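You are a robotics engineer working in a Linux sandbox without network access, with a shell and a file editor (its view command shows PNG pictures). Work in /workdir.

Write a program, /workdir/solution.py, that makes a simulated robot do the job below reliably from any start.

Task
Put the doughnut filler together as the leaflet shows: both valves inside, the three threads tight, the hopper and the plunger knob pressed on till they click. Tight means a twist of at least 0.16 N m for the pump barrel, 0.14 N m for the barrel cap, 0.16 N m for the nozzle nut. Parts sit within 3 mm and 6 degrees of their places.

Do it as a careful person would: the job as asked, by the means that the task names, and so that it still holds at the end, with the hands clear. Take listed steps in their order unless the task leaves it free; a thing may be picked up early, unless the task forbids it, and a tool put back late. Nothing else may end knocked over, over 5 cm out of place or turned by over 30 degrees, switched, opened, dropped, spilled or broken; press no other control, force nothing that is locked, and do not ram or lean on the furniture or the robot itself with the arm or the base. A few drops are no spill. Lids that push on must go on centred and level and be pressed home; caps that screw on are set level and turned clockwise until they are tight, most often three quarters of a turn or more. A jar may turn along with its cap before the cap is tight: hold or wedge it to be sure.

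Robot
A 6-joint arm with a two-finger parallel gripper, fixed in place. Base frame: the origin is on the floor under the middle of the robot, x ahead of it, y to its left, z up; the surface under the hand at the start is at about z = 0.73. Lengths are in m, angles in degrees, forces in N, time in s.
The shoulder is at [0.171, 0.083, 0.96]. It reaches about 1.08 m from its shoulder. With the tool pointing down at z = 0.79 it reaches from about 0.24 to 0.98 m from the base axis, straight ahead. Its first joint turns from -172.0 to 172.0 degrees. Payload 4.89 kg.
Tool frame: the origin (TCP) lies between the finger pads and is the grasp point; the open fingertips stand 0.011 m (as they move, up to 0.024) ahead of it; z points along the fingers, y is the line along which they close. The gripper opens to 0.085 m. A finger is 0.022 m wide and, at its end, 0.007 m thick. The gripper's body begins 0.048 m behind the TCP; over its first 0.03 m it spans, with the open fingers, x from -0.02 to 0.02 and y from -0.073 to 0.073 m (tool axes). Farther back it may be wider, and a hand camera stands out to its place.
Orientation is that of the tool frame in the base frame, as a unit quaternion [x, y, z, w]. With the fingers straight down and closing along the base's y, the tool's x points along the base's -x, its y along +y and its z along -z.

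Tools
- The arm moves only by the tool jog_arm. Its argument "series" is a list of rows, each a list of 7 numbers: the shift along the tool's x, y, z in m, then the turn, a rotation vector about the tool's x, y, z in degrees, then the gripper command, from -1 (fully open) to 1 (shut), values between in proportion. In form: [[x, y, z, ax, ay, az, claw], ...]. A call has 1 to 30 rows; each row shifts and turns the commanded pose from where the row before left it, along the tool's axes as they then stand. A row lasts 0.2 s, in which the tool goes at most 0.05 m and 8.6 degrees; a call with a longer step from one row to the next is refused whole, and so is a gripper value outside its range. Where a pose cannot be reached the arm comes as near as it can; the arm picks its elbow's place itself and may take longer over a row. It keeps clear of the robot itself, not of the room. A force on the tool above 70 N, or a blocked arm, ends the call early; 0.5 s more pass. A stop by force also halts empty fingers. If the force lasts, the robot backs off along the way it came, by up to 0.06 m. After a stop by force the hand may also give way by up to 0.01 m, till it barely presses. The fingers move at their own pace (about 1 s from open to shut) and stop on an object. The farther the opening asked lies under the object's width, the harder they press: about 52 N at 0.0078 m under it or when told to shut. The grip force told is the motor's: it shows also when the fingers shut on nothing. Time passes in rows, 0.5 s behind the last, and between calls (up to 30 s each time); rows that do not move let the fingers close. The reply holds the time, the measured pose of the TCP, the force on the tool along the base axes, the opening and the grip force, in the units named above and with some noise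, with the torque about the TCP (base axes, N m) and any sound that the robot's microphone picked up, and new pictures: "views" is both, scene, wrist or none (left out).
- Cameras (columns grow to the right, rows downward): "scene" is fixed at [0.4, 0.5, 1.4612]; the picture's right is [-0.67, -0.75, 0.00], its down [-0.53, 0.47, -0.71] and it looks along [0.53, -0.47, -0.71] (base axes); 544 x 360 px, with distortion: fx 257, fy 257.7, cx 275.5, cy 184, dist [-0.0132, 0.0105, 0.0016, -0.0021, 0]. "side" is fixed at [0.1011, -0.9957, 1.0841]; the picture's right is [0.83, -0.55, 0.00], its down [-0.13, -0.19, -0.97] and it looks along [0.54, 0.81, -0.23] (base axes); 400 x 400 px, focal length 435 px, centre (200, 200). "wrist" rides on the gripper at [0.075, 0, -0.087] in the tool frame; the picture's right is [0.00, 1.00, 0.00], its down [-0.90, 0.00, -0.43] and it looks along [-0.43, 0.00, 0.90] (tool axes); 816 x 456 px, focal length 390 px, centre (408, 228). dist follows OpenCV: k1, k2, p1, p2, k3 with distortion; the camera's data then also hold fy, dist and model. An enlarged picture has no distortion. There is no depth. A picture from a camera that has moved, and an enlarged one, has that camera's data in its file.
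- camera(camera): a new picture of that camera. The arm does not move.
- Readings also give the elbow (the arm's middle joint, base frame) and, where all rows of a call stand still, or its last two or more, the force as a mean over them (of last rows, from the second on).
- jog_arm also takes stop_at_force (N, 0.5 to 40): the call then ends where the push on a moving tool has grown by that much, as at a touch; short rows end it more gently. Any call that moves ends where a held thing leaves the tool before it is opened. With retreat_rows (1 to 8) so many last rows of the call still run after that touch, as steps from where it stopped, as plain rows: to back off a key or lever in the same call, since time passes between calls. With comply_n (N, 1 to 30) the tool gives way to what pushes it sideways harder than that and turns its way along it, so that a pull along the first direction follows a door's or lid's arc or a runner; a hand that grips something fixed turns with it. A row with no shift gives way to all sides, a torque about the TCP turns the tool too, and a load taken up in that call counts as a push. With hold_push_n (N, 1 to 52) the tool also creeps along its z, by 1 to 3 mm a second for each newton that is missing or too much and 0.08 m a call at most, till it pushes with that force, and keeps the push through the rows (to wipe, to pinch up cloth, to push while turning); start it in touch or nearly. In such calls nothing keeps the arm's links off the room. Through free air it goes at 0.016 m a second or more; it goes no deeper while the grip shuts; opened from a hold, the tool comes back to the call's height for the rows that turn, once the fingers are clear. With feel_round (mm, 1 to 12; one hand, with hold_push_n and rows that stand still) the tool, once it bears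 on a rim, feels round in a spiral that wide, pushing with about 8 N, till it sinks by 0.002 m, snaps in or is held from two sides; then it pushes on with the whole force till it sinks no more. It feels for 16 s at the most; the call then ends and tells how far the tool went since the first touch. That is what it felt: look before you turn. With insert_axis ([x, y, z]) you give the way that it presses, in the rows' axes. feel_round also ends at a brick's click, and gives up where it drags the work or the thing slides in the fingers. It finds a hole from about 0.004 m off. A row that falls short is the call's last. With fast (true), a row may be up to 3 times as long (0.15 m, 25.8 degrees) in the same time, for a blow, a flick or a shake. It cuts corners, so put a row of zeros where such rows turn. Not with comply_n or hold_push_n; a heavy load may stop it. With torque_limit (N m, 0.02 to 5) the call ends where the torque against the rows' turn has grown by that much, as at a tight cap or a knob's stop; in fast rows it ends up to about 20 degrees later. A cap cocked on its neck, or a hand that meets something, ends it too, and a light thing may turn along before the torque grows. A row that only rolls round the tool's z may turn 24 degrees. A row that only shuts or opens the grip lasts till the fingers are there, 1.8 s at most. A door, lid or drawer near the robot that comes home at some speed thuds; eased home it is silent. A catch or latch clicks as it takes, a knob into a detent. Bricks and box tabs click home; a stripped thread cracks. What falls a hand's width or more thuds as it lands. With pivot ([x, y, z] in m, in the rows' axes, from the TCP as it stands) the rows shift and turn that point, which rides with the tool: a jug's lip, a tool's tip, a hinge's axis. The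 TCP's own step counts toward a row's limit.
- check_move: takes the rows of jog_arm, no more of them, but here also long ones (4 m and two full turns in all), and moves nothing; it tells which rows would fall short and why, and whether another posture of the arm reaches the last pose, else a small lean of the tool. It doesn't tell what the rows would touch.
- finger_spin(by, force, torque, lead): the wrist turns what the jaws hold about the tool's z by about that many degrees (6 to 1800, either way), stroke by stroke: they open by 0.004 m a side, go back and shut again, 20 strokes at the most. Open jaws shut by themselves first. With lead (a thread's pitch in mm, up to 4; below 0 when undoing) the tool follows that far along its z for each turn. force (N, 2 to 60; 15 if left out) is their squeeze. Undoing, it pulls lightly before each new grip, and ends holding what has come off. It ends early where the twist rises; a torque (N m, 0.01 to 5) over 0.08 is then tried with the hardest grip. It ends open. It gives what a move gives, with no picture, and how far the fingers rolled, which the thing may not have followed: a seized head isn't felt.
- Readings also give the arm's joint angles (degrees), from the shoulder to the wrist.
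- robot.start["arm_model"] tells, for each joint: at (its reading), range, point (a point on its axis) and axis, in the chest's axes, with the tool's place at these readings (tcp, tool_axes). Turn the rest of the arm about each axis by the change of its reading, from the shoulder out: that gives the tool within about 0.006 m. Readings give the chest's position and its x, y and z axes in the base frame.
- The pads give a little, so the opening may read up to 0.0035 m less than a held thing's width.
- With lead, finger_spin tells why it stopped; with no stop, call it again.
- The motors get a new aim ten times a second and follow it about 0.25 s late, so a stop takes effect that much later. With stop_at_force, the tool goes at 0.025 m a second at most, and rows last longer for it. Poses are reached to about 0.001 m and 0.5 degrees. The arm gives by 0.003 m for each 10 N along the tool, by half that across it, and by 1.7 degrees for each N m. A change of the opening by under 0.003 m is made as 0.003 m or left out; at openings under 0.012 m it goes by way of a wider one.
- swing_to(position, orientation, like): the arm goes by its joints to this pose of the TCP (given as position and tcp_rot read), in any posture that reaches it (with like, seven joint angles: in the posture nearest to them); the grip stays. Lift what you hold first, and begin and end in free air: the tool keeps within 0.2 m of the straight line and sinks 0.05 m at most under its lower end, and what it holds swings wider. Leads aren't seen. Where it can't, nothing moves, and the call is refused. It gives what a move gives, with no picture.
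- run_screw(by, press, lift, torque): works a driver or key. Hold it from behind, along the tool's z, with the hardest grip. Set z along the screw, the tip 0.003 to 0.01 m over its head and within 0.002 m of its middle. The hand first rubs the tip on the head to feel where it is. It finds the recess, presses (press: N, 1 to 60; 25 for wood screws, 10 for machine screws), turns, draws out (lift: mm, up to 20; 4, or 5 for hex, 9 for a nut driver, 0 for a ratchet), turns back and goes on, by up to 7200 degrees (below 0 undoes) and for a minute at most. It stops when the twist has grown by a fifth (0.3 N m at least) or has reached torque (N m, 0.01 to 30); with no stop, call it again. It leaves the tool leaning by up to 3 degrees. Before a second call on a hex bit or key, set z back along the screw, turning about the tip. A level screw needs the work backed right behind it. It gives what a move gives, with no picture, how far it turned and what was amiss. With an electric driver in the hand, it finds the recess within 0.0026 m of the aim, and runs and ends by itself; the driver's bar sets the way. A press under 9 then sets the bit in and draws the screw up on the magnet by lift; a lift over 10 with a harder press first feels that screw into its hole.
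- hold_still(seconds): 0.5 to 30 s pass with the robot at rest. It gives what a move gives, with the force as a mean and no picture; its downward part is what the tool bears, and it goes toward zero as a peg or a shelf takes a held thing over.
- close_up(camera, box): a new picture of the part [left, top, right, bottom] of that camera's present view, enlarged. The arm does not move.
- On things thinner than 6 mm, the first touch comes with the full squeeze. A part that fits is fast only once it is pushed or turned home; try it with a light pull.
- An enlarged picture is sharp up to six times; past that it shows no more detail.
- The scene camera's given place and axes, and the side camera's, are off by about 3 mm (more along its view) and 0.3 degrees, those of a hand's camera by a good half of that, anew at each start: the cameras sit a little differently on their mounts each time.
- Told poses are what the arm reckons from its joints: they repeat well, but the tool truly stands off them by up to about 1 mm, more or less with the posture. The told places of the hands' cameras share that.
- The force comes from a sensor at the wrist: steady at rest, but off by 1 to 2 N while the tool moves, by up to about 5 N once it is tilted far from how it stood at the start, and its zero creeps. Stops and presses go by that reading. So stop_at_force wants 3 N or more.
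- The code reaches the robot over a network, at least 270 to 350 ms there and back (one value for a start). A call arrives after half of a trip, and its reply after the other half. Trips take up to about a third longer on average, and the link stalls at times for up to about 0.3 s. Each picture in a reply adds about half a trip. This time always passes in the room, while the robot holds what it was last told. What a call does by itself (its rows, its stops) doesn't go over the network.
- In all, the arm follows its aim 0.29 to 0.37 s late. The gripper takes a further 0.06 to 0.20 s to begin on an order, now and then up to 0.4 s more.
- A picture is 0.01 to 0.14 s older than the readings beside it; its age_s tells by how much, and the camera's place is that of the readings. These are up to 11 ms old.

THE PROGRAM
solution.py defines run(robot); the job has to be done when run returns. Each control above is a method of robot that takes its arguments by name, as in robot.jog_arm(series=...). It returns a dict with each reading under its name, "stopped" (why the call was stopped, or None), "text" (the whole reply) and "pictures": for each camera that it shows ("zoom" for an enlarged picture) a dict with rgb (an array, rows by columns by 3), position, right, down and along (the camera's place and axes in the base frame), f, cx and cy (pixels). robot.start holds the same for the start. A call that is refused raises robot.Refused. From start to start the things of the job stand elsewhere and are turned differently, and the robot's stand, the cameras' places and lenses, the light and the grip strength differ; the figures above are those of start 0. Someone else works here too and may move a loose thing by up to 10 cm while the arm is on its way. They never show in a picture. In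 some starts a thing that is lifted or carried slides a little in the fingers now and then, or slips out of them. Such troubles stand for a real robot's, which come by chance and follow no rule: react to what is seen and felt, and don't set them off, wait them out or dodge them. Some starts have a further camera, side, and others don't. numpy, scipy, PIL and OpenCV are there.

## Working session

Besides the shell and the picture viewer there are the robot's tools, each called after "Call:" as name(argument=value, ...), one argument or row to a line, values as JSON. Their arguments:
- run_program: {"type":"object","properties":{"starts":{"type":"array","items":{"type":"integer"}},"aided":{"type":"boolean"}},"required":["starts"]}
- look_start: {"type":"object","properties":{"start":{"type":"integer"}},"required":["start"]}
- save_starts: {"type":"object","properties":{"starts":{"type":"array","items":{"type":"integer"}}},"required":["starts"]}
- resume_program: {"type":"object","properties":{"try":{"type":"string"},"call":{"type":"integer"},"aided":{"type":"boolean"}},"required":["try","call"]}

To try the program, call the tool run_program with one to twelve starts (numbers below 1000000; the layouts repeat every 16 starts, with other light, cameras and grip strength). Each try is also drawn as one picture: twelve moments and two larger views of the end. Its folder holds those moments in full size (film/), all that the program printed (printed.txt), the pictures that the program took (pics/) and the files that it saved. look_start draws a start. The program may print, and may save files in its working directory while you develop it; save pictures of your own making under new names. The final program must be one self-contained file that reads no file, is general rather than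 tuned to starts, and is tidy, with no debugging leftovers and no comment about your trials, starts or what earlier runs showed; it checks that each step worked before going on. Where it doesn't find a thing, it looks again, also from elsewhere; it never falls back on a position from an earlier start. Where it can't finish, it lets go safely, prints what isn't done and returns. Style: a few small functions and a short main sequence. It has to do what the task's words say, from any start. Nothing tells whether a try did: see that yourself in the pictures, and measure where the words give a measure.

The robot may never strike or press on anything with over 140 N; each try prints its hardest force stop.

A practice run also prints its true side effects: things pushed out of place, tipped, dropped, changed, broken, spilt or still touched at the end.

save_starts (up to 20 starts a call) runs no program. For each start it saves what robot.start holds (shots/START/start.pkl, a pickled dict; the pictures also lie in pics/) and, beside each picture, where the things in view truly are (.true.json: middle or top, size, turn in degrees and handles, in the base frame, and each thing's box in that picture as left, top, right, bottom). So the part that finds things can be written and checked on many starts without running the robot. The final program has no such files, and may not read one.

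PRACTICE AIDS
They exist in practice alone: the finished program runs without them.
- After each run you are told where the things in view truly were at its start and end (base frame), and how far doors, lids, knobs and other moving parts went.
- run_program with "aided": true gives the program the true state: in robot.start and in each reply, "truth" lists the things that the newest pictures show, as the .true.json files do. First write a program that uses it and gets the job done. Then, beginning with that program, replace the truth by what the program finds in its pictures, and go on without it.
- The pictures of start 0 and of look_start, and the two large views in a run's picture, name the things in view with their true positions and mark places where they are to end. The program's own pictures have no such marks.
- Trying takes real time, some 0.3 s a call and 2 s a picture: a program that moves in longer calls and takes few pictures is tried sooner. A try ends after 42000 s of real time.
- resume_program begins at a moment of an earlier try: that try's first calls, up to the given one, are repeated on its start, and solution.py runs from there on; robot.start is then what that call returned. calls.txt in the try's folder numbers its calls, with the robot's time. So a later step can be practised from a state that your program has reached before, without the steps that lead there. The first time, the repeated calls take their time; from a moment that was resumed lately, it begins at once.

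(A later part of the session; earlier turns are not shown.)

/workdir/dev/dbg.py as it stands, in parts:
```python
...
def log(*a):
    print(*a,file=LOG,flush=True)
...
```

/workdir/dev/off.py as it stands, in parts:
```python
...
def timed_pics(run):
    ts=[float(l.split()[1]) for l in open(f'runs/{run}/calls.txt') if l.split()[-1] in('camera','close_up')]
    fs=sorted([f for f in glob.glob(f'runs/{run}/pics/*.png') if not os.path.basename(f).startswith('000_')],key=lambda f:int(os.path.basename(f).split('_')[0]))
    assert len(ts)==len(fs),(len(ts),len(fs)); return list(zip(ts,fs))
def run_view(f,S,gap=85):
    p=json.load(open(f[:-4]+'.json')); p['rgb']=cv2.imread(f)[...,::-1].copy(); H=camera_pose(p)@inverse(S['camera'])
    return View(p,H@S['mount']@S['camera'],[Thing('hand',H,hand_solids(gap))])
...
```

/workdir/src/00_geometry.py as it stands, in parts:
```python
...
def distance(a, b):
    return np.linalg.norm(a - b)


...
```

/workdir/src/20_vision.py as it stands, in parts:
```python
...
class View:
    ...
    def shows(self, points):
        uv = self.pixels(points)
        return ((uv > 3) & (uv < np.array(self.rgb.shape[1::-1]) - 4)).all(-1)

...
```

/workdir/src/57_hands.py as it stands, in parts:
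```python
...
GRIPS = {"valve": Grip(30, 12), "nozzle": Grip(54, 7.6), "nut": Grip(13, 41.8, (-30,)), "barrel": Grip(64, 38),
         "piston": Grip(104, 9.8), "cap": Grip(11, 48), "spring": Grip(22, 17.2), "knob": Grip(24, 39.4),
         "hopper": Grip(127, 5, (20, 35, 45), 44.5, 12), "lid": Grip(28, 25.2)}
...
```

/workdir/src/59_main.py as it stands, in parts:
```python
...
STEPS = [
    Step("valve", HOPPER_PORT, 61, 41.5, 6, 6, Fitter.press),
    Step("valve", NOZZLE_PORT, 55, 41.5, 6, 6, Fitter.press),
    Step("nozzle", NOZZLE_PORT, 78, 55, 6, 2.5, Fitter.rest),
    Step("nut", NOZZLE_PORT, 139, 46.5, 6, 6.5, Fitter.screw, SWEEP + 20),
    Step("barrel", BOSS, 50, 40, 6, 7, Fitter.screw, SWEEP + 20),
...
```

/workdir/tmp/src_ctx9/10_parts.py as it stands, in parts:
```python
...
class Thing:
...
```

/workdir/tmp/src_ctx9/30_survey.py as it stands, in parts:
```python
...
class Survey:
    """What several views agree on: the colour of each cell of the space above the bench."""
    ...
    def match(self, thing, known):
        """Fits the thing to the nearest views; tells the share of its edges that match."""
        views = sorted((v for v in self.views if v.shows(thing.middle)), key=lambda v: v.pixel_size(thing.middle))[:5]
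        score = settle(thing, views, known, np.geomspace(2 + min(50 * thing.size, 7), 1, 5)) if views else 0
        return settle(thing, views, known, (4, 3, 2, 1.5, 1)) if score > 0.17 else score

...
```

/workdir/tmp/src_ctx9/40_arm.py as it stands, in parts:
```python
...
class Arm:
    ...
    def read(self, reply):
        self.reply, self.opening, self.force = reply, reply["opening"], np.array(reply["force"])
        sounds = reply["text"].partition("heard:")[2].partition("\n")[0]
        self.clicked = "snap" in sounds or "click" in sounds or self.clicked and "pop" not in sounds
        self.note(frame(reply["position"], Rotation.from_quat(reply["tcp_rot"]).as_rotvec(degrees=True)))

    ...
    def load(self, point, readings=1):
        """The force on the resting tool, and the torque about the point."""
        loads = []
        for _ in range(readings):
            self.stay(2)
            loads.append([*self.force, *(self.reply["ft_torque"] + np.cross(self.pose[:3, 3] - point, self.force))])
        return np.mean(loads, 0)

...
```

Call:
run_program(
  starts=[174,175,176,177,178,179,180,181],
)

```text
start 174: the program ran to its end; ended at 1986 s after 1093 calls; force stops 0; side effects: none; picture: runs/042_start174/film.png
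truly, at the start (base frame, m): filler base middle [0.626, -0.16, 0.76], turned 88.0 degrees; valve middle [0.743, -0.071, 0.748], turned -66.0 degrees; valve middle [0.769, -0.161, 0.748], turned -14.0 degrees; piston middle [0.715, -0.507, 0.791], turned -87.0 degrees; return spring middle [0.632, -0.338, 0.745], turned 17.0 degrees; filling nozzle middle [0.761, -0.343, 0.772], turned 162.0 degrees; hopper lid middle [0.806, 0.259, 0.747], turned 179.0 degrees; pump barrel middle [0.552, -0.332, 0.749], turned -43.0 degrees; barrel cap middle [0.655, -0.422, 0.738], turned 105.0 degrees; plunger knob middle [0.736, -0.272, 0.744], turned 58.0 degrees; nozzle nut middle [0.459, -0.206, 0.738], turned -111.0 degrees; hopper middle [0.72, 0.071, 0.802], turned -114.0 degrees; draining board middle [0.674, 0.079, 0.739], turned -114.0 degrees
truly, at the end (base frame, m): filler base middle [0.626, -0.159, 0.76], turned 88.0 degrees; valve middle [0.629, -0.076, 0.789], turned -66.0 degrees; valve middle [0.623, -0.236, 0.789], turned -34.0 degrees; piston middle [0.626, -0.147, 0.837], turned -67.0 degrees; return spring middle [0.627, -0.149, 0.866], turned 27.0 degrees; filling nozzle middle [0.63, -0.076, 0.827], turned -178.0 degrees; hopper lid middle [0.623, -0.235, 0.921], turned 129.0 degrees; pump barrel middle [0.626, -0.147, 0.808], turned -144.0 degrees; barrel cap middle [0.626, -0.147, 0.843], turned -163.0 degrees; plunger knob middle [0.626, -0.147, 0.898], turned 57.0 degrees; nozzle nut middle [0.629, -0.075, 0.784], turned -24.0 degrees; hopper middle [0.623, -0.235, 0.846], turned -150.0 degrees; leaflet middle [0.967, -0.185, 0.863], turned -90.0 degrees; piston holder middle [0.715, -0.507, 0.741], turned -87.0 degrees; draining board middle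 [0.674, 0.078, 0.739], turned -114.0 degrees

start 175: the program ran to its end; ended at 2091 s after 1123 calls; force stops 0; side effects: none; picture: runs/042_start175/film.png
truly, at the start (base frame, m): filler base middle [0.555, 0.22, 0.76], turned -152.0 degrees; valve middle [0.496, 0.492, 0.752], turned -94.0 degrees; valve middle [0.72, 0.303, 0.748], turned -46.0 degrees; piston middle [0.86, 0.214, 0.791], turned -31.0 degrees; return spring middle [0.956, 0.236, 0.745], turned 23.0 degrees; filling nozzle middle [0.918, 0.053, 0.772], turned -86.0 degrees; hopper lid middle [0.348, 0.602, 0.747], turned 43.0 degrees; pump barrel middle [0.979, 0.185, 0.749], turned -127.0 degrees; barrel cap middle [0.746, 0.169, 0.738], turned 130.0 degrees; plunger knob middle [0.782, 0.107, 0.744], turned 8.0 degrees; nozzle nut middle [0.711, 0.0, 0.738], turned 153.0 degrees; hopper middle [0.611, 0.488, 0.775], turned 15.0 degrees; draining board middle [0.48, 0.452, 0.739], turned -35.0 degrees; piston holder middle [0.86, 0.214, 0.741], turned -31.0 degrees; leaflet middle [0.814, 0.482, 0.863], turned -45.0 degrees
truly, at the end (base frame, m): filler base middle [0.556, 0.221, 0.76], turned -152.0 degrees; valve middle [0.481, 0.182, 0.789], turned -119.0 degrees; valve middle [0.623, 0.257, 0.789], turned -46.0 degrees; piston middle [0.545, 0.215, 0.837], turned -32.0 degrees; return spring middle [0.545, 0.215, 0.866], turned -4.0 degrees; filling nozzle middle [0.481, 0.181, 0.827], turned -66.0 degrees; hopper lid middle [0.623, 0.256, 0.921], turned 1.0 degrees; pump barrel middle [0.545, 0.215, 0.808], turned -66.0 degrees; barrel cap middle [0.545, 0.215, 0.843], turned -131.0 degrees; plunger knob middle [0.545, 0.215, 0.898], turned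 19.0 degrees; nozzle nut middle [0.481, 0.182, 0.784], turned -108.0 degrees; hopper middle [0.623, 0.256, 0.846], turned 99.0 degrees; leaflet middle [0.814, 0.482, 0.863], turned -45.0 degrees; draining board middle [0.48, 0.452, 0.739], turned -35.0 degrees; piston holder middle [0.86, 0.214, 0.741], turned -31.0 degrees
lid: the lid is not where it was

start 176: the program ran to its end; ended at 2380 s after 1205 calls; force stops 0; side effects: none; picture: runs/042_start176/film.png
truly, at the start (base frame, m): filler base middle [0.576, -0.226, 0.76], turned -24.0 degrees; valve middle [0.779, 0.03, 0.748], turned 116.0 degrees; valve middle [0.687, -0.079, 0.748], turned 26.0 degrees; piston middle [0.734, -0.4, 0.791], turned -105.0 degrees; return spring middle [0.634, -0.546, 0.745], turned -73.0 degrees; filling nozzle middle [0.531, -0.548, 0.772], turned -78.0 degrees; hopper lid middle [0.434, 0.149, 0.747], turned -16.0 degrees; pump barrel middle [0.371, -0.397, 0.749], turned -177.0 degrees; barrel cap middle [0.768, -0.27, 0.738], turned 102.0 degrees; plunger knob middle [0.532, -0.378, 0.744], turned 149.0 degrees; nozzle nut middle [0.812, -0.461, 0.738], turned -2.0 degrees; hopper middle [0.666, 0.129, 0.776], turned 142.0 degrees; draining board middle [0.648, 0.04, 0.739], turned -90.0 degrees
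truly, at the end (base frame, m): filler base middle [0.576, -0.226, 0.76], turned -24.0 degrees; valve middle [0.653, -0.26, 0.789], turned 85.0 degrees; valve middle [0.506, -0.195, 0.789], turned 6.0 degrees; piston middle [0.587, -0.231, 0.837], turned -107.0 degrees; return spring middle [0.587, -0.23, 0.866], turned -10.0 degrees; filling nozzle middle [0.653, -0.26, 0.827], turned -67.0 degrees; hopper lid middle [0.506, -0.195, 0.921], turned -54.0 degrees; pump barrel middle [0.587, -0.231, 0.808], turned -153.0 degrees; barrel cap middle [0.587, -0.231, 0.843], turned 109.0 degrees; plunger knob middle [0.587, -0.231, 0.898], turned 159.0 degrees; nozzle nut middle [0.653, -0.26, 0.784], turned 146.0 degrees; hopper middle [0.507, -0.195, 0.846], turned 45.0 degrees; draining board middle [0.648, 0.039, 0.739], turned -90.0 degrees; piston holder middle [0.734, -0.4, 0.741], turned -105.0 degrees; leaflet middle [0.917, -0.168, 0.863], turned -91.0 degrees
nut: the fingers missed the nut
hopper: the hopper has shifted in the fingers
lid: the lid slipped out

start 177: the program ran to its end; ended at 2279 s after 853 calls; force stops 0; side effects: none; picture: runs/042_start177/film.png
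truly, at the start (base frame, m): filler base middle [0.589, -0.117, 0.76], turned -6.0 degrees; valve middle [0.558, -0.23, 0.748], turned -6.0 degrees; valve middle [0.62, 0.262, 0.748], turned 168.0 degrees; piston middle [0.598, -0.506, 0.791], turned -80.0 degrees; return spring middle [0.382, -0.195, 0.745], turned 36.0 degrees; filling nozzle middle [0.479, -0.391, 0.772], turned 97.0 degrees; hopper lid middle [0.395, 0.131, 0.747], turned -122.0 degrees; pump barrel middle [0.491, -0.275, 0.749], turned -53.0 degrees; barrel cap middle [0.569, -0.368, 0.738], turned 145.0 degrees; plunger knob middle [0.627, -0.587, 0.744], turned -139.0 degrees; nozzle nut middle [0.501, -0.48, 0.738], turned -124.0 degrees; hopper middle [0.678, 0.148, 0.776], turned -160.0 degrees; piston holder middle [0.598, -0.506, 0.741], turned -80.0 degrees; order ticket middle [0.548, -0.618, 0.769], turned -90.0 degrees; ticket holder middle [0.548, -0.618, 0.742], turned -90.0 degrees
truly, at the end (base frame, m): filler base middle [0.589, -0.117, 0.76], turned -6.0 degrees; valve middle [0.514, -0.109, 0.789], turned -6.0 degrees; valve middle [0.673, -0.126, 0.789], turned -156.0 degrees; piston middle [0.598, -0.506, 0.791], turned -80.0 degrees; return spring middle [0.349, -0.193, 0.745], turned 36.0 degrees; filling nozzle middle [0.672, -0.126, 0.827], turned 137.0 degrees; hopper lid middle [0.395, 0.131, 0.747], turned -122.0 degrees; pump barrel middle [0.491, -0.275, 0.749], turned -53.0 degrees; barrel cap middle [0.569, -0.368, 0.738], turned 145.0 degrees; plunger knob middle [0.627, -0.587, 0.744], turned -139.0 degrees; nozzle nut middle [0.376, -0.201, 0.75], turned -9.0 degrees; hopper middle [0.678, 0.148, 0.776], turned -160.0 degrees; order ticket middle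 [0.548, -0.618, 0.769], turned -90.0 degrees; ticket holder middle [0.548, -0.618, 0.742], turned -90.0 degrees; sealed pineapple doughnut middle [0.578, -0.731, 0.77], turned -90.0 degrees; sealed chocolate doughnut middle [0.521, -0.731, 0.77], turned -90.0 degrees
nut: the nut is not where it was
nut: stopped in row 19: the held thing left the tool; the commanded pose is now the measured one
nut: the fingers missed the nut
nut: there is no room to take the nut
nut: there is no room to take the nut
nut: there is no room to take the nut
nut: there is no room to take the nut
nut: there is no room to take the nut
solution.py:452: RuntimeWarning: Mean of empty slice.
  return not colour or np.concatenate(list(shares)).mean() > 0.27
  ret = ret.dtype.type(ret / rcount)
nut: there is no room to take the nut
Stopped: the nut could not be fitted. Not done: nut, barrel, piston, cap, spring, knob, hopper, lid

start 178: the program ran to its end; ended at 2145 s after 1149 calls; force stops 0; side effects: none; picture: runs/042_start178/film.png
truly, at the start (base frame, m): filler base middle [0.579, -0.228, 0.76], turned -90.0 degrees; valve middle [0.392, 0.01, 0.748], turned 29.0 degrees; valve middle [0.349, -0.272, 0.748], turned -141.0 degrees; piston middle [0.604, -0.472, 0.791], turned -114.0 degrees; return spring middle [0.536, -0.427, 0.745], turned -17.0 degrees; filling nozzle middle [0.624, -0.548, 0.772], turned 135.0 degrees; hopper lid middle [0.417, 0.131, 0.747], turned -74.0 degrees; pump barrel middle [0.712, -0.604, 0.749], turned 18.0 degrees; barrel cap middle [0.452, -0.468, 0.738], turned 174.0 degrees; plunger knob middle [0.681, -0.344, 0.744], turned -8.0 degrees; nozzle nut middle [0.408, -0.337, 0.738], turned 144.0 degrees; hopper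 middle [0.648, -0.005, 0.802], turned -86.0 degrees; order ticket middle [0.548, -0.668, 0.769], turned -90.0 degrees
truly, at the end (base frame, m): filler base middle [0.579, -0.228, 0.76], turned -90.0 degrees; valve middle [0.58, -0.312, 0.789], turned 99.0 degrees; valve middle [0.579, -0.152, 0.789], turned -111.0 degrees; piston middle [0.579, -0.24, 0.837], turned -105.0 degrees; return spring middle [0.579, -0.24, 0.866], turned -13.0 degrees; filling nozzle middle [0.58, -0.312, 0.827], turned 143.0 degrees; hopper lid middle [0.579, -0.152, 0.921], turned -105.0 degrees; pump barrel middle [0.579, -0.24, 0.808], turned -156.0 degrees; barrel cap middle [0.579, -0.24, 0.843], turned -103.0 degrees; plunger knob middle [0.579, -0.24, 0.898], turned 23.0 degrees; nozzle nut middle [0.58, -0.312, 0.784], turned -124.0 degrees; hopper middle [0.579, -0.152, 0.846], turned -111.0 degrees; draining board middle [0.604, -0.02, 0.739], turned -86.0 degrees; leaflet middle [0.855, -0.301, 0.863], turned -93.0 degrees; piston holder middle [0.604, -0.472, 0.741], turned -114.0 degrees
cap: the cap is not where it was

start 179: the program ran to its end; ended at 2023 s after 1115 calls; force stops 0; side effects: none; picture: runs/042_start179/film.png
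truly, at the start (base frame, m): filler base middle [0.571, -0.112, 0.76], turned -87.0 degrees; valve middle [0.53, 0.404, 0.748], turned 141.0 degrees; valve middle [0.459, -0.108, 0.748], turned 112.0 degrees; piston middle [0.641, -0.298, 0.791], turned -107.0 degrees; return spring middle [0.535, -0.311, 0.745], turned 46.0 degrees; filling nozzle middle [0.783, -0.35, 0.772], turned -167.0 degrees; hopper lid middle [0.666, 0.305, 0.747], turned -106.0 degrees; pump barrel middle [0.508, -0.421, 0.749], turned 149.0 degrees; barrel cap middle [0.387, -0.039, 0.738], turned 39.0 degrees; plunger knob middle [0.687, -0.017, 0.744], turned 180.0 degrees; nozzle nut middle [0.408, -0.213, 0.738], turned -92.0 degrees; hopper middle [0.636, 0.155, 0.802], turned -82.0 degrees; draining board middle [0.593, 0.136, 0.739], turned -82.0 degrees
truly, at the end (base frame, m): filler base middle [0.57, -0.112, 0.76], turned -86.0 degrees; valve middle [0.575, -0.196, 0.789], turned 81.0 degrees; valve middle [0.565, -0.035, 0.789], turned 122.0 degrees; piston middle [0.57, -0.123, 0.837], turned -98.0 degrees; return spring middle [0.571, -0.122, 0.866], turned 68.0 degrees; filling nozzle middle [0.575, -0.196, 0.827], turned -157.0 degrees; hopper lid middle [0.565, -0.035, 0.921], turned -146.0 degrees; pump barrel middle [0.571, -0.124, 0.808], turned 85.0 degrees; barrel cap middle [0.571, -0.124, 0.843], turned -143.0 degrees; plunger knob middle [0.57, -0.123, 0.898], turned 160.0 degrees; nozzle nut middle [0.575, -0.195, 0.784], turned -4.0 degrees; hopper middle [0.565, -0.036, 0.846], turned -123.0 degrees; draining board middle [0.593, 0.136, 0.739], turned -82.0 degrees; leaflet middle [0.855, -0.073, 0.863], turned -88.0 degrees; piston holder middle [0.641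, -0.298, 0.741], turned -107.0 degrees

start 180: the program ran to its end; ended at 2442 s after 1228 calls; force stops 0; side effects: none; picture: runs/042_start180/film.png
truly, at the start (base frame, m): filler base middle [0.706, 0.179, 0.76], turned 1.0 degrees; valve middle [0.562, 0.496, 0.748], turned 148.0 degrees; valve middle [0.513, 0.227, 0.748], turned -25.0 degrees; piston middle [0.756, 0.011, 0.791], turned -104.0 degrees; return spring middle [0.767, -0.148, 0.745], turned 63.0 degrees; filling nozzle middle [0.79, -0.088, 0.772], turned 175.0 degrees; hopper lid middle [0.454, 0.526, 0.747], turned 29.0 degrees; pump barrel middle [0.447, -0.058, 0.749], turned 100.0 degrees; barrel cap middle [0.586, 0.052, 0.738], turned 161.0 degrees; plunger knob middle [0.828, 0.059, 0.744], turned -172.0 degrees; nozzle nut middle [0.663, 0.02, 0.738], turned 91.0 degrees; hopper middle [0.79, 0.513, 0.775], turned 166.0 degrees; order ticket middle [0.648, -0.218, 0.769], turned -90.0 degrees; piston holder middle [0.756, 0.011, 0.741], turned -104.0 degrees; ticket holder middle [0.648, -0.218, 0.742], turned -90.0 degrees; sealed chocolate doughnut middle [0.621, -0.331, 0.77], turned -90.0 degrees
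truly, at the end (base frame, m): filler base middle [0.705, 0.179, 0.76], turned 1.0 degrees; valve middle [0.79, 0.181, 0.789], turned 117.0 degrees; valve middle [0.63, 0.177, 0.789], turned -35.0 degrees; piston middle [0.717, 0.179, 0.837], turned -99.0 degrees; return spring middle [0.717, 0.179, 0.866], turned 82.0 degrees; filling nozzle middle [0.79, 0.18, 0.827], turned -166.0 degrees; hopper lid middle [0.63, 0.177, 0.921], turned -16.0 degrees; pump barrel middle [0.717, 0.179, 0.808], turned -130.0 degrees; barrel cap middle [0.717, 0.179, 0.843], turned -117.0 degrees; plunger knob middle [0.717, 0.179, 0.898], turned -161.0 degrees; nozzle nut middle [0.789, 0.181, 0.784], turned -100.0 degrees; hopper middle [0.629, 0.177, 0.846], turned 89.0 degrees; draining board middle [0.725, 0.402, 0.739], turned -76.0 degrees; piston holder middle [0.756, 0.011, 0.741], turned -104.0 degrees; leaflet middle [0.967, 0.215, 0.863], turned -90.0 degrees
piston: the piston slipped out
lid: the lid does not go in

start 181: the program ran to its end; ended at 2141 s after 1111 calls; force stops 0; side effects: none; picture: runs/042_start181/film.png
truly, at the start (base frame, m): filler base middle [0.578, -0.185, 0.76], turned -90.0 degrees; valve middle [0.401, -0.106, 0.748], turned 109.0 degrees; valve middle [0.762, 0.111, 0.748], turned -167.0 degrees; piston middle [0.636, -0.45, 0.791], turned -69.0 degrees; return spring middle [0.545, -0.369, 0.745], turned 165.0 degrees; filling nozzle middle [0.721, -0.44, 0.772], turned -171.0 degrees; hopper lid middle [0.73, 0.29, 0.747], turned -71.0 degrees; pump barrel middle [0.453, -0.191, 0.749], turned 135.0 degrees; barrel cap middle [0.48, -0.419, 0.738], turned -150.0 degrees; plunger knob middle [0.56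, -0.473, 0.744], turned 102.0 degrees; nozzle nut middle [0.663, -0.353, 0.738], turned -61.0 degrees; hopper middle [0.704, -0.168, 0.77], turned -2.0 degrees; draining board middle [0.598, 0.04, 0.739], turned -90.0 degrees
truly, at the end (base frame, m): filler base middle [0.578, -0.184, 0.76], turned -90.0 degrees; valve middle [0.579, -0.108, 0.789], turned 49.0 degrees; valve middle [0.578, -0.268, 0.789], turned 154.0 degrees; piston middle [0.578, -0.196, 0.837], turned -49.0 degrees; return spring middle [0.577, -0.196, 0.866], turned -174.0 degrees; filling nozzle middle [0.578, -0.268, 0.827], turned -170.0 degrees; hopper lid middle [0.578, -0.108, 0.921], turned -111.0 degrees; pump barrel middle [0.578, -0.196, 0.808], turned 49.0 degrees; barrel cap middle [0.578, -0.196, 0.843], turned -107.0 degrees; plunger knob middle [0.578, -0.196, 0.898], turned 122.0 degrees; nozzle nut middle [0.578, -0.268, 0.784], turned -34.0 degrees; hopper middle [0.578, -0.108, 0.846], turned 69.0 degrees; draining board middle [0.598, 0.04, 0.739], turned -90.0 degrees; leaflet middle [0.867, -0.185, 0.863], turned -90.0 degrees
cap: the cap is not where it was
```

```bash
cd /workdir; sed -n '/STATE 3/,$p' runs/042_start177/log.txt | grep -v "base check\|nut check " | cut -c1-170 | head -70
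```

```text
STATE 3 time 446.5
   fit#20 nut grasp 0.04 moved [-1.5, 1.3, 0.0] 0.0 tilt 0.0 z 0.0
  !! grasp the nut is not where it was
CHECK nut False -46.5 tilt 0.0 t476 z122.6 F[0.7, -0.4, 1.7] w85.2/0
  find nut 0.38 ([484.5, -406.2, 738.0], 180.0) 4
   fit#23 nut confirm 0.74 at [484.0, -406.4, 738.0] moved 0.6 tilt 0.0 colour True
   fit#24 nut grasp 0.8 moved [-0.2, -0.3, 0.0] 0.0 tilt 0.0 z 0.0
   fit#25 nut grasp 0.76 moved [0.0, -0.1, 0.0] 0.0 tilt 0.0 z 0.1
 grasp nut t570 z28.0 F[0.2, -0.6, 0.1] w41.6/53 inhand [-7.7, -0.1, 27.8] lean 30.0
   fit#26 nut check_held 0.79 moved [-0.1, 0.0, 0.0] 0.0 tilt 0.0 z 29.8
    ~ t578 z185.4 F[1.0, -0.5, 0.0] w7.6/1 stopped in row 19: the held thing left the tool; the commanded pose is now the measured one
  !! insert stopped in row 19: the held thing left the tool; the commanded pose is now the measured one
CHECK nut False 110.6 tilt 1.3 t603 z115.6 F[0.8, 0.0, 1.1] w85.2/0
  find nut 0.28 ([365.3, -200.3, 750.7], 81.0) 4
   fit#29 nut confirm 0.26 at [366.2, -200.4, 750.9] moved 1.0 tilt 78.2 colour True
  find nut 0.25 ([366.8, -196.3, 750.5], 86.0) 3
   fit#30 nut confirm 0.37 at [368.2, -195.6, 750.3] moved 1.5 tilt 90.1 colour True
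  find nut 0.27 ([399.7, -199.6, 748.7], 97.0) 4
   fit#31 nut confirm 0.19 at [401.8, -197.0, 751.0] moved 4.1 tilt 91.8 colour True
  find nut 0.2 ([367.6, -194.5, 750.2], 90.0) 3
   fit#32 nut confirm 0.36 at [369.0, -194.8, 750.3] moved 1.4 tilt 87.8 colour True
  find nut 0.14 ([608.3, -107.6, 801.2], 89.0) 4
   fit#33 nut confirm 0.15 at [604.7, -110.9, 799.9] moved 5.0 tilt 92.1 colour True
  find nut 0.31 ([364.6, -206.5, 750.7], 74.0) 3
   fit#34 nut confirm 0.2 at [365.2, -206.0, 750.8] moved 0.8 tilt 86.0 colour True
   fit#35 nut confirm 0.38 at [368.6, -195.1, 749.8] moved 0.8 tilt 88.8 colour True
   fit#36 nut grasp 0.36 moved [-0.6, 0.5, 0.0] 1.0 tilt 88.1 z 19.6
  !! grasp the fingers missed the nut
CHECK nut False -26.9 tilt 88.1 t959 z122.8 F[-0.4, -0.2, 0.4] w85.2/0
  find nut 0.32 ([367.9, -197.5, 751.8], 95.0) 4
   fit#39 nut confirm 0.35 at [368.9, -198.1, 750.5] moved 1.7 tilt 90.4 colour True
  find nut 0.29 ([362.2, -197.8, 750.5], 93.0) 3
   fit#40 nut confirm 0.36 at [362.5, -197.3, 750.6] moved 0.6 tilt 89.4 colour True
  find nut 0.25 ([560.8, -586.5, 751.6], 96.0) 4
   fit#41 nut confirm 0.26 at [563.5, -591.9, 751.1] moved 6.0 tilt 85.2 colour True
  find nut 0.21 ([559.2, -598.9, 750.4], 91.0) 3
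   fit#42 nut confirm 0.42 at [560.4, -599.7, 750.4] moved 1.5 tilt 89.9 colour True
   fit#43 nut confirm 0.43 at [560.6, -599.4, 750.4] moved 0.3 tilt 89.5 colour True
  !! nudge there is no room to reach the nut
   fit#44 nut confirm 0.44 at [560.7, -599.2, 750.3] moved 0.3 tilt 89.4 colour True
  !! grasp there is no room to take the nut
CHECK nut False -26.4 tilt 89.4 t1218 z122.4 F[-0.1, -0.2, 1.1] w85.2/0
  find nut 0.26 ([559.0, -598.0, 749.4], 92.0) 4
   fit#47 nut confirm 0.43 at [560.6, -599.2, 751.0] moved 2.5 tilt 90.8 colour True
   fit#48 nut confirm 0.42 at [560.5, -599.2, 750.9] moved 0.2 tilt 89.4 colour True
  !! nudge there is no room to reach the nut
   fit#49 nut confirm 0.43 at [560.3, -599.1, 750.9] moved 0.2 tilt 89.5 colour True
  !! grasp there is no room to take the nut
CHECK nut False -25.8 tilt 89.5 t1340 z123.6 F[-0.6, 0.8, 0.7] w85.2/0
  find nut 0.28 ([559.2, -598.2, 749.6], 92.0) 4
   fit#52 nut confirm 0.39 at [560.9, -598.9, 750.6] moved 2.1 tilt 90.9 colour True
  find nut 0.26 ([559.8, -598.8, 751.1], 97.0) 3
   fit#53 nut confirm 0.43 at [560.5, -599.2, 750.6] moved 1.0 tilt 89.7 colour True
   fit#54 nut confirm 0.44 at [560.5, -599.4, 750.4] moved 0.2 tilt 89.6 colour True
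  !! nudge there is no room to reach the nut
   fit#55 nut confirm 0.42 at [560.6, -599.3, 750.3] moved 0.2 tilt 89.5 colour True
  !! grasp there is no room to take the nut
CHECK nut False -26.4 tilt 89.5 t1512 z122.6 F[-1.1, 0.6, 0.8] w85.2/0
  find nut 0.25 ([559.1, -598.3, 747.9], 91.0) 4
   fit#58 nut confirm 0.44 at [560.7, -599.2, 751.1] moved 3.7 tilt 90.7 colour True
   fit#59 nut confirm 0.47 at [561.3, -599.2, 750.8] moved 0.7 tilt 93.1 colour True
  !! nudge there is no room to reach the nut
   fit#60 nut confirm 0.46 at [561.6, -599.2, 750.5] moved 0.3 tilt 93.4 colour True
  !! grasp there is no room to take the nut
CHECK nut False -25.6 tilt 93.4 t1634 z122.5 F[-1.0, 0.5, 1.3] w85.2/0
  find nut 0.25 ([557.7, -598.1, 748.0], 96.0) 4
   fit#63 nut confirm 0.42 at [560.6, -599.1, 750.7] moved 4.1 tilt 90.6 colour True
   fit#64 nut confirm 0.47 at [561.2, -599.3, 750.6] moved 0.6 tilt 93.2 colour True
  !! nudge there is no room to reach the nut
   fit#65 nut confirm 0.48 at [561.2, -599.3, 750.7] moved 0.2 tilt 93.2 colour True
```

```bash
cd /workdir; sed -n '/STATE 10/,$p' runs/042_start180/log.txt | cut -c1-200 | head -50
```

```text
STATE 10 time 2087.5
   fit#111 lid grasp 0.69 moved [1.9, -0.9, 0.0] 0.0 tilt 0.0 z 0.0
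   fit#112 lid grasp 0.69 moved [0.5, 0.1, 0.0] 0.0 tilt 0.0 z -0.2
 grasp lid t2112 z45.4 F[-0.2, 0.0, 1.4] w25.6/49 inhand [-0.8, -0.6, 45.6] lean 0.0
   fit#113 lid check_held 0.69 moved [0.0, 0.1, -0.0] 0.0 tilt 0.0 z 30.2
   fit#114 lid check_held 0.37 moved [-0.2, -0.0, -0.0] 0.0 tilt 0.3 z 201.4
   fit#114 base insert 0.65 moved [0.2, 0.5, -0.2] 0.0 tilt 0.0 z -0.2
   fit#115 hopper insert 0.65 moved [0.2, -0.0, -0.0] 0.0 tilt 0.2 z 50.7
    ~ t2131 z225.4 F[0.0, -0.3, 0.4] w25.2/49 stopped in row 6: F
 lower gap 5.5 off [0.2, -0.4] tilt 0.0 t2131 z225.4 F[0.0, -0.3, 0.4] w25.2/49
    ~ t2149 z226.5 F[0.9, -0.8, 7.7] w25.2/48 mf: [0.84, -0.33, 8.09] | the tool went since the first touch: [-0.0031, -0.001, 0.0013] | heard: pop
 push 10 feel t2149 z226.5 F[0.9, -0.8, 7.7] w25.2/48 foot 180.9 mean force: [0.84, -0.33, 8.09] | the tool went since the first touch: [-0.0031, -0.001, 0.0013] | heard: pop
 push 10 feel t2166 z226.3 F[0.9, -0.9, 7.1] w25.2/49 foot 180.7 mean force: [1.73, -0.07, 8.1] | the tool went since the first touch: [0.0012, 0.0011, -0.0003]
 push 10 feel t2183 z226.1 F[-2.3, -0.3, 8.4] w25.2/48 foot 180.5 mean force: [1.06, -0.9, 8.05] | the tool went since the first touch: [0.0023, 0.0007, 0.0]
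   fit#116 lid check_held 0.39 moved [-0.1, -0.1, -0.0] 0.0 tilt 0.1 z 201.4
   fit#116 base insert 0.65 moved [0.0, 0.0, -0.2] 0.0 tilt 0.0 z -0.2
   fit#117 hopper insert 0.68 moved [0.3, -0.1, 0.0] 0.0 tilt 0.2 z 50.7
    ~ t2200 z226.3 F[0.2, -0.2, 1.9] w25.2/49 stopped in row 5: F
 lower gap 6.4 off [-0.1, -0.0] tilt 0.0 t2200 z226.3 F[0.2, -0.2, 1.9] w25.2/49
 push 10 feel t2217 z226.1 F[0.5, 1.9, 7.1] w25.2/48 foot 180.5 mean force: [-0.28, -0.09, 7.9] | the tool went since the first touch: [0.0006, -0.0017, 0.0]
 push 10 feel t2234 z226.2 F[-2.5, 0.1, 8.2] w25.2/48 foot 180.6 mean force: [-0.66, 1.0, 8.02] | the tool went since the first touch: [0.0024, 0.0009, 0.0]
 push 10 feel t2252 z226.1 F[-3.1, 1.5, 8.7] w25.2/49 foot 180.5 mean force: [-1.91, 0.03, 7.93] | the tool went since the first touch: [0.0021, -0.0006, 0.0]
  !! insert the lid does not go in
   fit#118 lid check_held 0.43 moved [-0.1, 0.0, -0.0] 0.0 tilt 0.2 z 24.4
    ~ t2284 z51.1 F[-0.3, 0.0, 0.5] w25.2/49 stopped in row 4: F
 lower gap 5.5 off [0.8, -0.1] tilt 0.0 t2284 z51.1 F[-0.3, 0.0, 0.5] w25.2/49
   fit#118 base check 0.52 moved [-0.0, -0.4, 0.0] 0.0 tilt 0.0 z 0.0
   fit#119 lid check 0.35 moved [0.8, -0.6, -3.9] 1.4 tilt 1.4 z 170.4
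   fit#120 lid check 0.36 moved [0.9, -0.5, -8.8] 1.9 tilt 1.9 z 170.5
CHECK lid False -174.3 tilt 0.0 t2303 z289.0 F[-0.2, 0.0, 0.0] w85.2/0
  find lid 0.5 ([464.1, 202.5, 747.0], 0.0) 4
   fit#121 lid confirm 0.64 at [464.4, 202.3, 747.0] moved 0.3 tilt 0.0 colour True
   fit#122 lid grasp 0.71 moved [0.2, -0.1, 0.0] 0.0 tilt 0.0 z 0.0
   fit#123 lid grasp 0.7 moved [0.5, -0.3, 0.0] 0.0 tilt 0.1 z 0.0
 grasp lid t2378 z45.1 F[0.0, -0.1, 1.0] w25.6/49 inhand [-0.0, -0.6, 45.1] lean 0.0
   fit#124 lid check_held 0.7 moved [0.0, 0.0, 0.0] 0.0 tilt 0.1 z 29.3
   fit#125 lid check_held 0.71 moved [-0.0, 0.0, -0.0] 0.0 tilt 0.5 z 202.5
   fit#125 base insert 0.64 moved [0.0, 0.1, -0.2] 0.0 tilt 0.0 z -0.2
   fit#126 hopper insert 0.67 moved [-0.1, -0.1, 0.0] 0.0 tilt 0.2 z 50.7
    ~ t2398 z220.4 F[0.3, 0.4, 1.8] w25.6/49 stopped in row 8: F
 lower gap 1.0 off [0.0, 0.0] tilt 0.0 t2398 z220.4 F[0.3, 0.4, 1.8] w25.6/49
 push 12  t2401 z220.2 F[-0.8, 0.2, 11.6] w25.6/49 foot 175.1 mean force: [-0.51, 0.14, 10.62]
 push 20  t2405 z220.1 F[-0.2, -0.6, 19.6] w25.6/49 foot 175.0 mean force: [-0.47, -0.28, 18.84]
 push 28  t2408 z219.9 F[-1.3, 0.6, 28.3] w25.6/49 foot 174.8 mean force: [-1.04, -0.33, 26.72]
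    ~ t2411 z218.9 F[-4.7, 1.7, 35.0] w25.6/49 mf: [-4.11, 1.32, 34.28] | heard: snap
 push 36  t2411 z218.9 F[-4.7, 1.7, 35.0] w25.6/49 foot 173.8 mean force: [-4.11, 1.32, 34.28] | heard: snap
 push 12  t2415 z218.9 F[0.9, 2.2, 10.9] w25.6/49 foot 173.8 mean force: [-0.74, 1.61, 13.38]
 push 20  t2418 z218.9 F[-0.8, 2.0, 19.9] w25.6/48 foot 173.8 mean force: [-1.08, 1.97, 19.17]
   fit#126 base check 0.58 moved [-0.2, -0.2, -0.0] 0.0 tilt 0.0 z -0.0
   fit#127 lid check 0.7 moved [0.6, -0.3, 0.5] 0.4 tilt 0.3 z 174.8
```

```bash
cd /workdir; python - <<'EOF'
import sys,glob,cv2,numpy as np
d='runs/042_start177/'
ims=[cv2.resize(cv2.imread(glob.glob(d+f'o{n:03d}_*')[0]),(612,342)) for n in (30,35,36,39,40,42)]
cv2.imwrite('tmp/m.png',np.vstack([np.hstack(ims[i:i+2]) for i in (0,2,4)]))
EOF
grep -n "" runs/042_start177/calls.txt | awk '$2>900 && $2<945' | head -20
```

```text
358:358 901.2 s jog_arm
359:359 902.3 s jog_arm
360:360 902.6 s close_up
361:361 907.8 s jog_arm
362:362 908.9 s jog_arm
363:363 909.2 s close_up
364:364 911.8 s jog_arm
365:365 916.2 s jog_arm
366:366 917.3 s jog_arm
367:367 917.6 s close_up
368:368 919.8 s jog_arm
369:369 921.3 s jog_arm
370:370 922.9 s jog_arm
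371:371 924.4 s jog_arm
372:372 925.7 s jog_arm
373:373 928.9 s jog_arm
374:374 935.2 s jog_arm
375:375 937.3 s jog_arm
376:376 939.2 s jog_arm
377:377 940.9 s jog_arm
```

View /workdir/tmp/m.png

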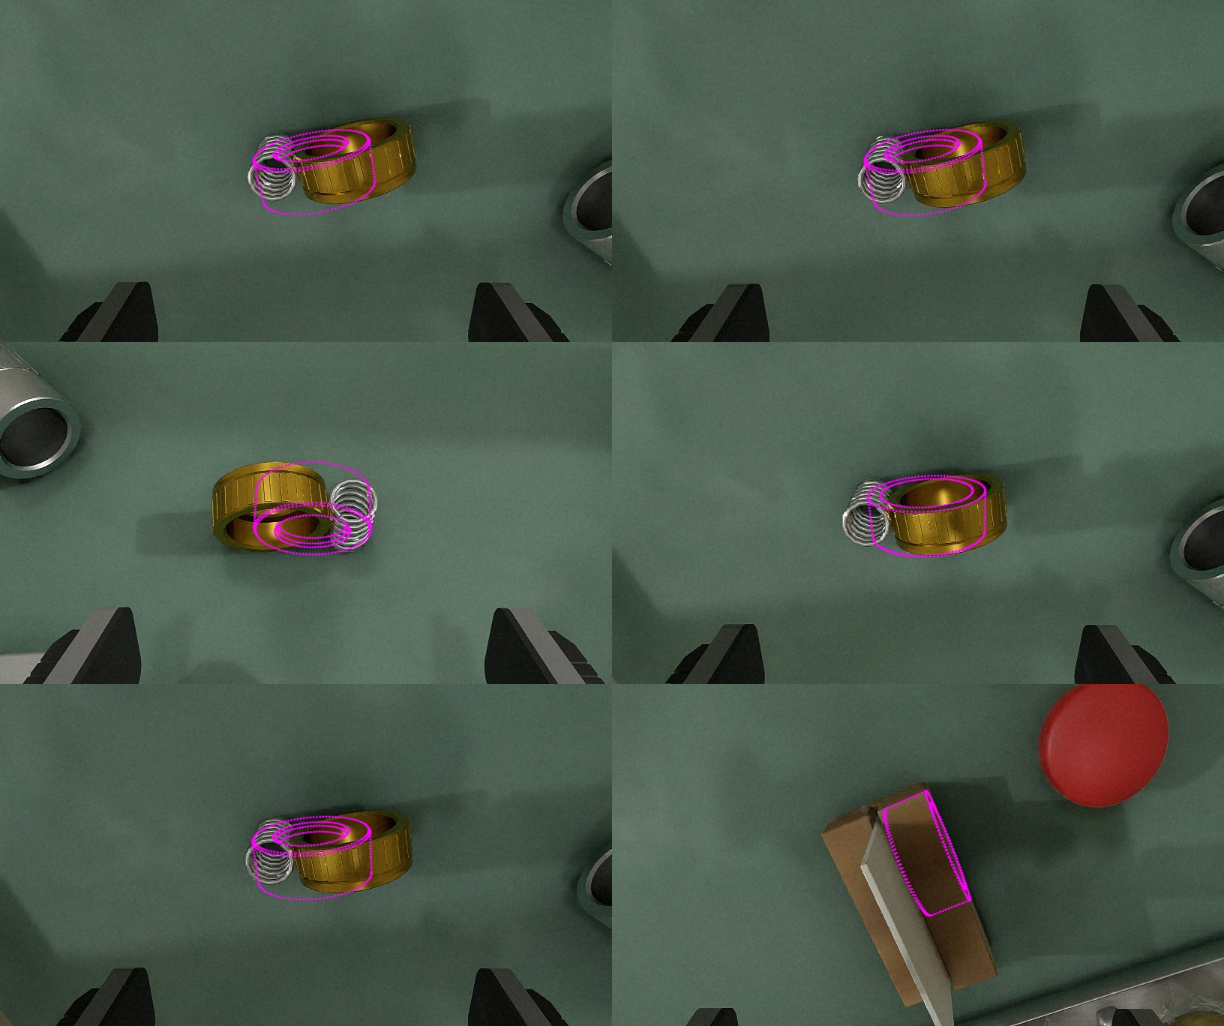

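```bash
cd /workdir; python - <<'EOF'
import glob,numpy as np,collections,re
C=collections.defaultdict(list);H=collections.defaultdict(list)
for d in sorted(glob.glob('runs/02[0-9]_*')+glob.glob('runs/03[0-9]_*')+glob.glob('runs/04[012]_*')):
    if d.endswith(('040_start161','040_start166')): continue
    try: L=open(d+'/log.txt').read().split('\n')
    except: continue
    for i,a in enumerate(L):
        w=a.split()
        if len(w)>3 and w[2]=='confirm' and any(l.startswith(' grasp '+w[1]) for l in L[i+1:i+4]) and 'confirm' not in L[i+1]:
            t=float(re.search(r'tilt ([\d.]+)',a).group(1)); C[w[1],t>30].append(float(w[3]))
        if len(w)>3 and w[2]=='check_held' and 'check_held' not in L[i-1]: H[w[1]].append(float(w[3]))
for k in sorted(C): print(k,len(C[k]),np.sort(C[k])[:5],np.median(C[k]))
for k in sorted(H): print('held',k,len(H[k]),np.sort(H[k])[:8],np.median(H[k]))
EOF
```

```text
('barrel', False) 52 [0.46 0.49 0.51 0.51 0.51] 0.57
('barrel', True) 72 [0.33 0.37 0.38 0.4  0.42] 0.56
('cap', False) 13 [0.52 0.67 0.68 0.68 0.69] 0.71
('cap', True) 1 [0.14] 0.14
('hopper', False) 5 [0.62 0.67 0.69 0.73 0.74] 0.69
('hopper', True) 40 [0.45 0.47 0.51 0.52 0.55] 0.605
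('knob', False) 8 [0.58 0.6  0.64 0.65 0.66] 0.655
('knob', True) 13 [0.42 0.43 0.44 0.53 0.56] 0.58
('lid', False) 11 [0.58 0.58 0.59 0.6  0.61] 0.62
('nozzle', False) 9 [0.63 0.64 0.65 0.65 0.67] 0.67
('nozzle', True) 12 [0.42 0.43 0.47 0.5  0.5 ] 0.5
('nut', False) 18 [0.39 0.4  0.45 0.48 0.58] 0.715
('nut', True) 2 [0.61 0.65] 0.63
('piston', False) 9 [0.68 0.69 0.7  0.71 0.72] 0.72
('piston', True) 12 [0.3  0.48 0.51 0.52 0.57] 0.585
('spring', False) 9 [0.47 0.55 0.56 0.57 0.6 ] 0.6
('spring', True) 10 [0.36 0.39 0.41 0.43 0.43] 0.43
('valve', False) 28 [0.51 0.57 0.59 0.59 0.6 ] 0.64
('valve', True) 75 [0.33 0.33 0.45 0.46 0.46] 0.56
held barrel 175 [0.37 0.38 0.42 0.46 0.48 0.48 0.52 0.54] 0.65
held cap 75 [0.3  0.31 0.33 0.64 0.64 0.65 0.65 0.65] 0.76
held hopper 82 [0.2  0.21 0.22 0.29 0.56 0.58 0.6  0.62] 0.71
held knob 107 [0.5  0.51 0.52 0.52 0.53 0.53 0.54 0.54] 0.62
held lid 72 [0.39 0.43 0.48 0.54 0.59 0.6  0.6  0.6 ] 0.65
held nozzle 95 [0.42 0.47 0.5  0.51 0.51 0.52 0.52 0.52] 0.61
held nut 115 [0.41 0.43 0.45 0.5  0.55 0.55 0.55 0.55] 0.79
held piston 91 [0.51 0.52 0.54 0.54 0.56 0.56 0.56 0.57] 0.67
held spring 83 [0.45 0.46 0.48 0.49 0.5  0.52 0.55 0.55] 0.6
held valve 272 [0.38 0.44 0.46 0.47 0.48 0.49 0.5  0.5 ] 0.62
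```

```bash
cd /workdir; cat dev/r1.py dev/r2.py dev/t_state.py; awk '$2>575 && $2<660' runs/042_start177/calls.txt | tr '\n' ';'
```

```text
# resume after a drop: the part's place is taken from the log, then it is looked over
CASES={(0.529,-0.253):(120,5,(0.581,-0.369)),(0.571,-0.237):(122,1,(0.757,-0.314)),(0.634,-0.118):(124,5,(0.69,-0.41)),(0.579,-0.228):(130,0,(0.476,-0.006))}
def run(robot):
    s,n,xy=CASE
    S=pickle.load(open(f'/workdir/runs/{s}/state{n}.pkl','rb'))
    if 'pictures' not in robot.start or 'wrist' not in robot.start['pictures']:
        robot.start['pictures']=robot.camera(camera='wrist')['pictures']
    fitter=Fitter(robot); load_state(fitter,S)
    step=STEPS[n]; part=fitter.spare(step.kind); part.pose=frame((*xy,BENCH))
    try:
        fitter.find_again(part)
        mount(fitter, step)
    except (Trouble, robot.Refused) as trouble:
        fitter.let_go()
        print(f"Stopped: {trouble}.")
CASE=('033_start132',5,(0.758,0.131))
exec(open('/workdir/dev/off.py').read())
class FakeArm(Arm):
    def __init__(s): s.held=None; s.opening=0.085; s.pose=tool_at((0.4,0,1.1),0)
def fitter_from(path):
    S=pickle.load(open(path,'rb')); f=Fitter.__new__(Fitter); f.arm=FakeArm()
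    f.things=[Thing(*t) for t in S['things']]; f.base=f.things[0]; f.mounted=[f.things[i] for i in S['mounted']]
    f.clutter,f.tint,f.surface=S['clutter'],S['tint'],S['surface']; return f
def show(f,name,marks=()):
    h=np.uint8(np.clip(height_map(f.things)/0.2,0,1)**.5*255); c=np.uint8(np.clip(f.clutter/0.2,0,1)**.5*255)
    im=np.dstack([np.uint8(f.surface*90),h,c]); im=cv2.resize(im,None,fx=2,fy=2,interpolation=cv2.INTER_NEAREST)
    for m in marks: r,cc=cells_of(np.array(m)); cv2.circle(im,(int(cc*2),int(r*2)),6,(255,255,255),1)
    cv2.imwrite(name,im[::-1])
if __name__=='__main__':
    f=fitter_from('runs/020_start111/state7.pkl'); p=f.spare('spring'); print(p.at(0)); p.pose=frame((0.993,0.2754,BENCH))
    show(f,'tmp/s.png',[p.at(0)])
    print(sorted(c for c,_ in rated_grips(p,f.terrain(p)))[:3])
256 578.1 s jog_arm;257 580.2 s jog_arm;258 582.1 s jog_arm;259 583.8 s jog_arm;260 586.3 s jog_arm;261 593.4 s jog_arm;262 594.7 s jog_arm;263 595.8 s jog_arm;264 596.1 s close_up;265 601.9 s jog_arm;266 603.0 s jog_arm;267 603.4 s close_up;268 605.5 s jog_arm;269 612.5 s jog_arm;270 614.5 s jog_arm;271 615.6 s jog_arm;272 615.9 s camera;273 620.2 s jog_arm;274 621.3 s jog_arm;275 621.6 s camera;276 625.8 s jog_arm;277 626.9 s jog_arm;278 627.3 s camera;279 631.4 s jog_arm;280 632.5 s jog_arm;281 632.9 s camera;282 649.9 s jog_arm;283 656.9 s jog_arm;
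```

```bash
cd /workdir; cat > dev/t_stale.py <<'EOF'
exec(open('/workdir/dev/off.py').read())
import re
for d in sys.argv[1:]:
    run=os.path.basename(d)
    try: tp=timed_pics(run); L=open(d+'/log.txt').read()
    except Exception as e: continue
    st=[(int(a),float(b)) for a,b in re.findall(r'STATE (\d+) time ([\d.]+)',L)]
    if not st: continue
    kinds=''.join('w' if f.endswith('wrist.png') else 'z' for t,f in tp)
    for m in list(re.finditer(r'(?<=z)wwww(?=z)',kinds))[:2]:
        t0=tp[m.start()][0]; n=max([k for k,t in st if t<t0],default=None)
        if n is None: continue
        S=pickle.load(open(f'{d}/state{n}.pkl','rb')); things=[Thing(*t) for t in S['things']]
        views=[run_view(f,S) for t,f in tp[m.start():m.end()]]
        place=np.mean([v.hand[0].pose[:3,3]+v.hand[0].pose[:3,2]*0.26 for v in views],0)
        sv=Survey.__new__(Survey); sv.views=views
        out=[]
        for i,o in enumerate(things):
            if o.kind in GRIPS and i not in S['mounted'] and o.kind!=STEPS[n].kind and distance(o.middle,place)<0.25:
                c=Thing(o.kind,o.pose); sc=sv.match(c,[x for x in things if x is not o])
                out.append(f"{o.kind[:3]}:{sc:.2f}/{sum(v.shows(o.middle) for v in views)}/{distance(c.middle,o.middle)*1e3:.0f}@{distance(o.middle,place)*100:.0f}")
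        print(run[-3:],STEPS[n].kind,' '.join(out),flush=True)
EOF
(python dev/t_stale.py runs/04[012]_* & python dev/t_stale.py runs/03[367]_*; wait) 2>&1 | cut -c1-200
```

```text
161 nozzle bar:0.41/2/1@13 cap:0.59/3/1@20 nut:0.71/2/1@19 spr:0.56/3/1@14
162 barrel pis:0.60/2/0@18
131 nozzle cap:0.62/2/1@25 kno:0.55/2/1@21 nut:0.74/3/0@17 pis:0.63/3/0@13 spr:0.56/3/6@12 bar:0.33/2/1@23
164 cap kno:0.50/2/1@24
131 barrel pis:0.52/2/0@19 spr:0.53/3/6@10
165 nut hop:0.63/3/0@20 cap:0.70/3/0@20 kno:0.67/2/1@16 pis:0.62/3/0@12 spr:0.55/3/0@12
132 valve cap:0.59/3/1@13 kno:0.59/3/1@23 nut:0.68/2/1@16 pis:0.57/3/1@22
132 valve lid:0.04/3/7@21
133 valve hop:0.48/2/2@21 bar:0.06/4/4@9
133 valve hop:0.52/4/1@8
165 nut hop:0.66/3/0@22 cap:0.71/3/0@19 kno:0.62/2/1@14 pis:0.63/4/0@10 spr:0.59/3/0@12
161 barrel cap:0.64/3/1@12 spr:0.55/2/1@14
172 valve kno:0.49/3/2@20 noz:0.56/3/2@13
134 valve kno:0.53/3/1@24 nut:0.64/2/1@19 pis:0.59/2/1@25 noz:0.54/2/1@20 spr:0.54/2/1@18 bar:0.36/3/4@14
172 piston kno:0.54/3/1@21 spr:0.58/3/2@11
175 lid 
134 valve kno:0.55/3/1@17 nut:0.62/2/1@22 spr:0.40/2/1@23 bar:0.38/3/3@12
176 nut cap:0.68/3/2@19 pis:0.60/4/2@12 spr:0.55/2/1@20
176 hopper 
135 valve bar:0.51/2/1@17 kno:0.66/2/0@19 nut:0.77/2/0@16 pis:0.59/3/0@17 noz:0.67/3/0@23
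177 nut bar:0.49/3/1@21 cap:0.57/3/2@13 pis:0.61/3/1@12 kno:0.56/3/1@17
135 valve hop:0.76/3/0@13 cap:0.61/3/1@23 noz:0.64/3/0@11
177 nut bar:0.41/3/1@21 cap:0.53/2/2@23
178 cap spr:0.54/4/1@9
136 valve hop:0.68/3/1@19 bar:0.36/2/1@24 nut:0.69/3/2@11 spr:0.59/2/3@22
180 piston cap:0.65/2/2@18 kno:0.60/3/1@9 spr:0.49/3/0@16
180 lid 
136 valve hop:0.69/3/0@12 nut:0.71/3/1@19 spr:0.46/2/1@24
181 cap kno:0.63/3/0@10 spr:0.58/4/1@8
137 valve bar:0.50/3/1@21 cap:0.67/4/0@8 kno:0.61/3/1@9 noz:0.69/3/1@17
137 valve bar:0.48/2/0@20 cap:0.67/3/0@18 kno:0.62/3/1@10 pis:0.61/3/1@16 noz:0.68/3/1@14 spr:0.64/3/0@23
143 valve 
143 nut cap:0.70/3/1@16 kno:0.65/2/0@19
147 valve cap:0.69/3/2@10 kno:0.67/3/2@25 nut:0.75/3/0@12 spr:0.52/3/2@22
147 lid 
151 valve pis:0.52/2/0@18 noz:0.53/2/1@14
154 valve hop:0.65/2/1@23 bar:0.51/3/2@16
154 valve 
156 nut cap:0.73/3/0@20 kno:0.62/2/1@15
158 valve cap:0.60/3/1@19 kno:0.59/3/0@12 nut:0.66/3/1@17 noz:0.60/2/1@18 spr:0.59/3/1@10 bar:0.46/2/1@12
```

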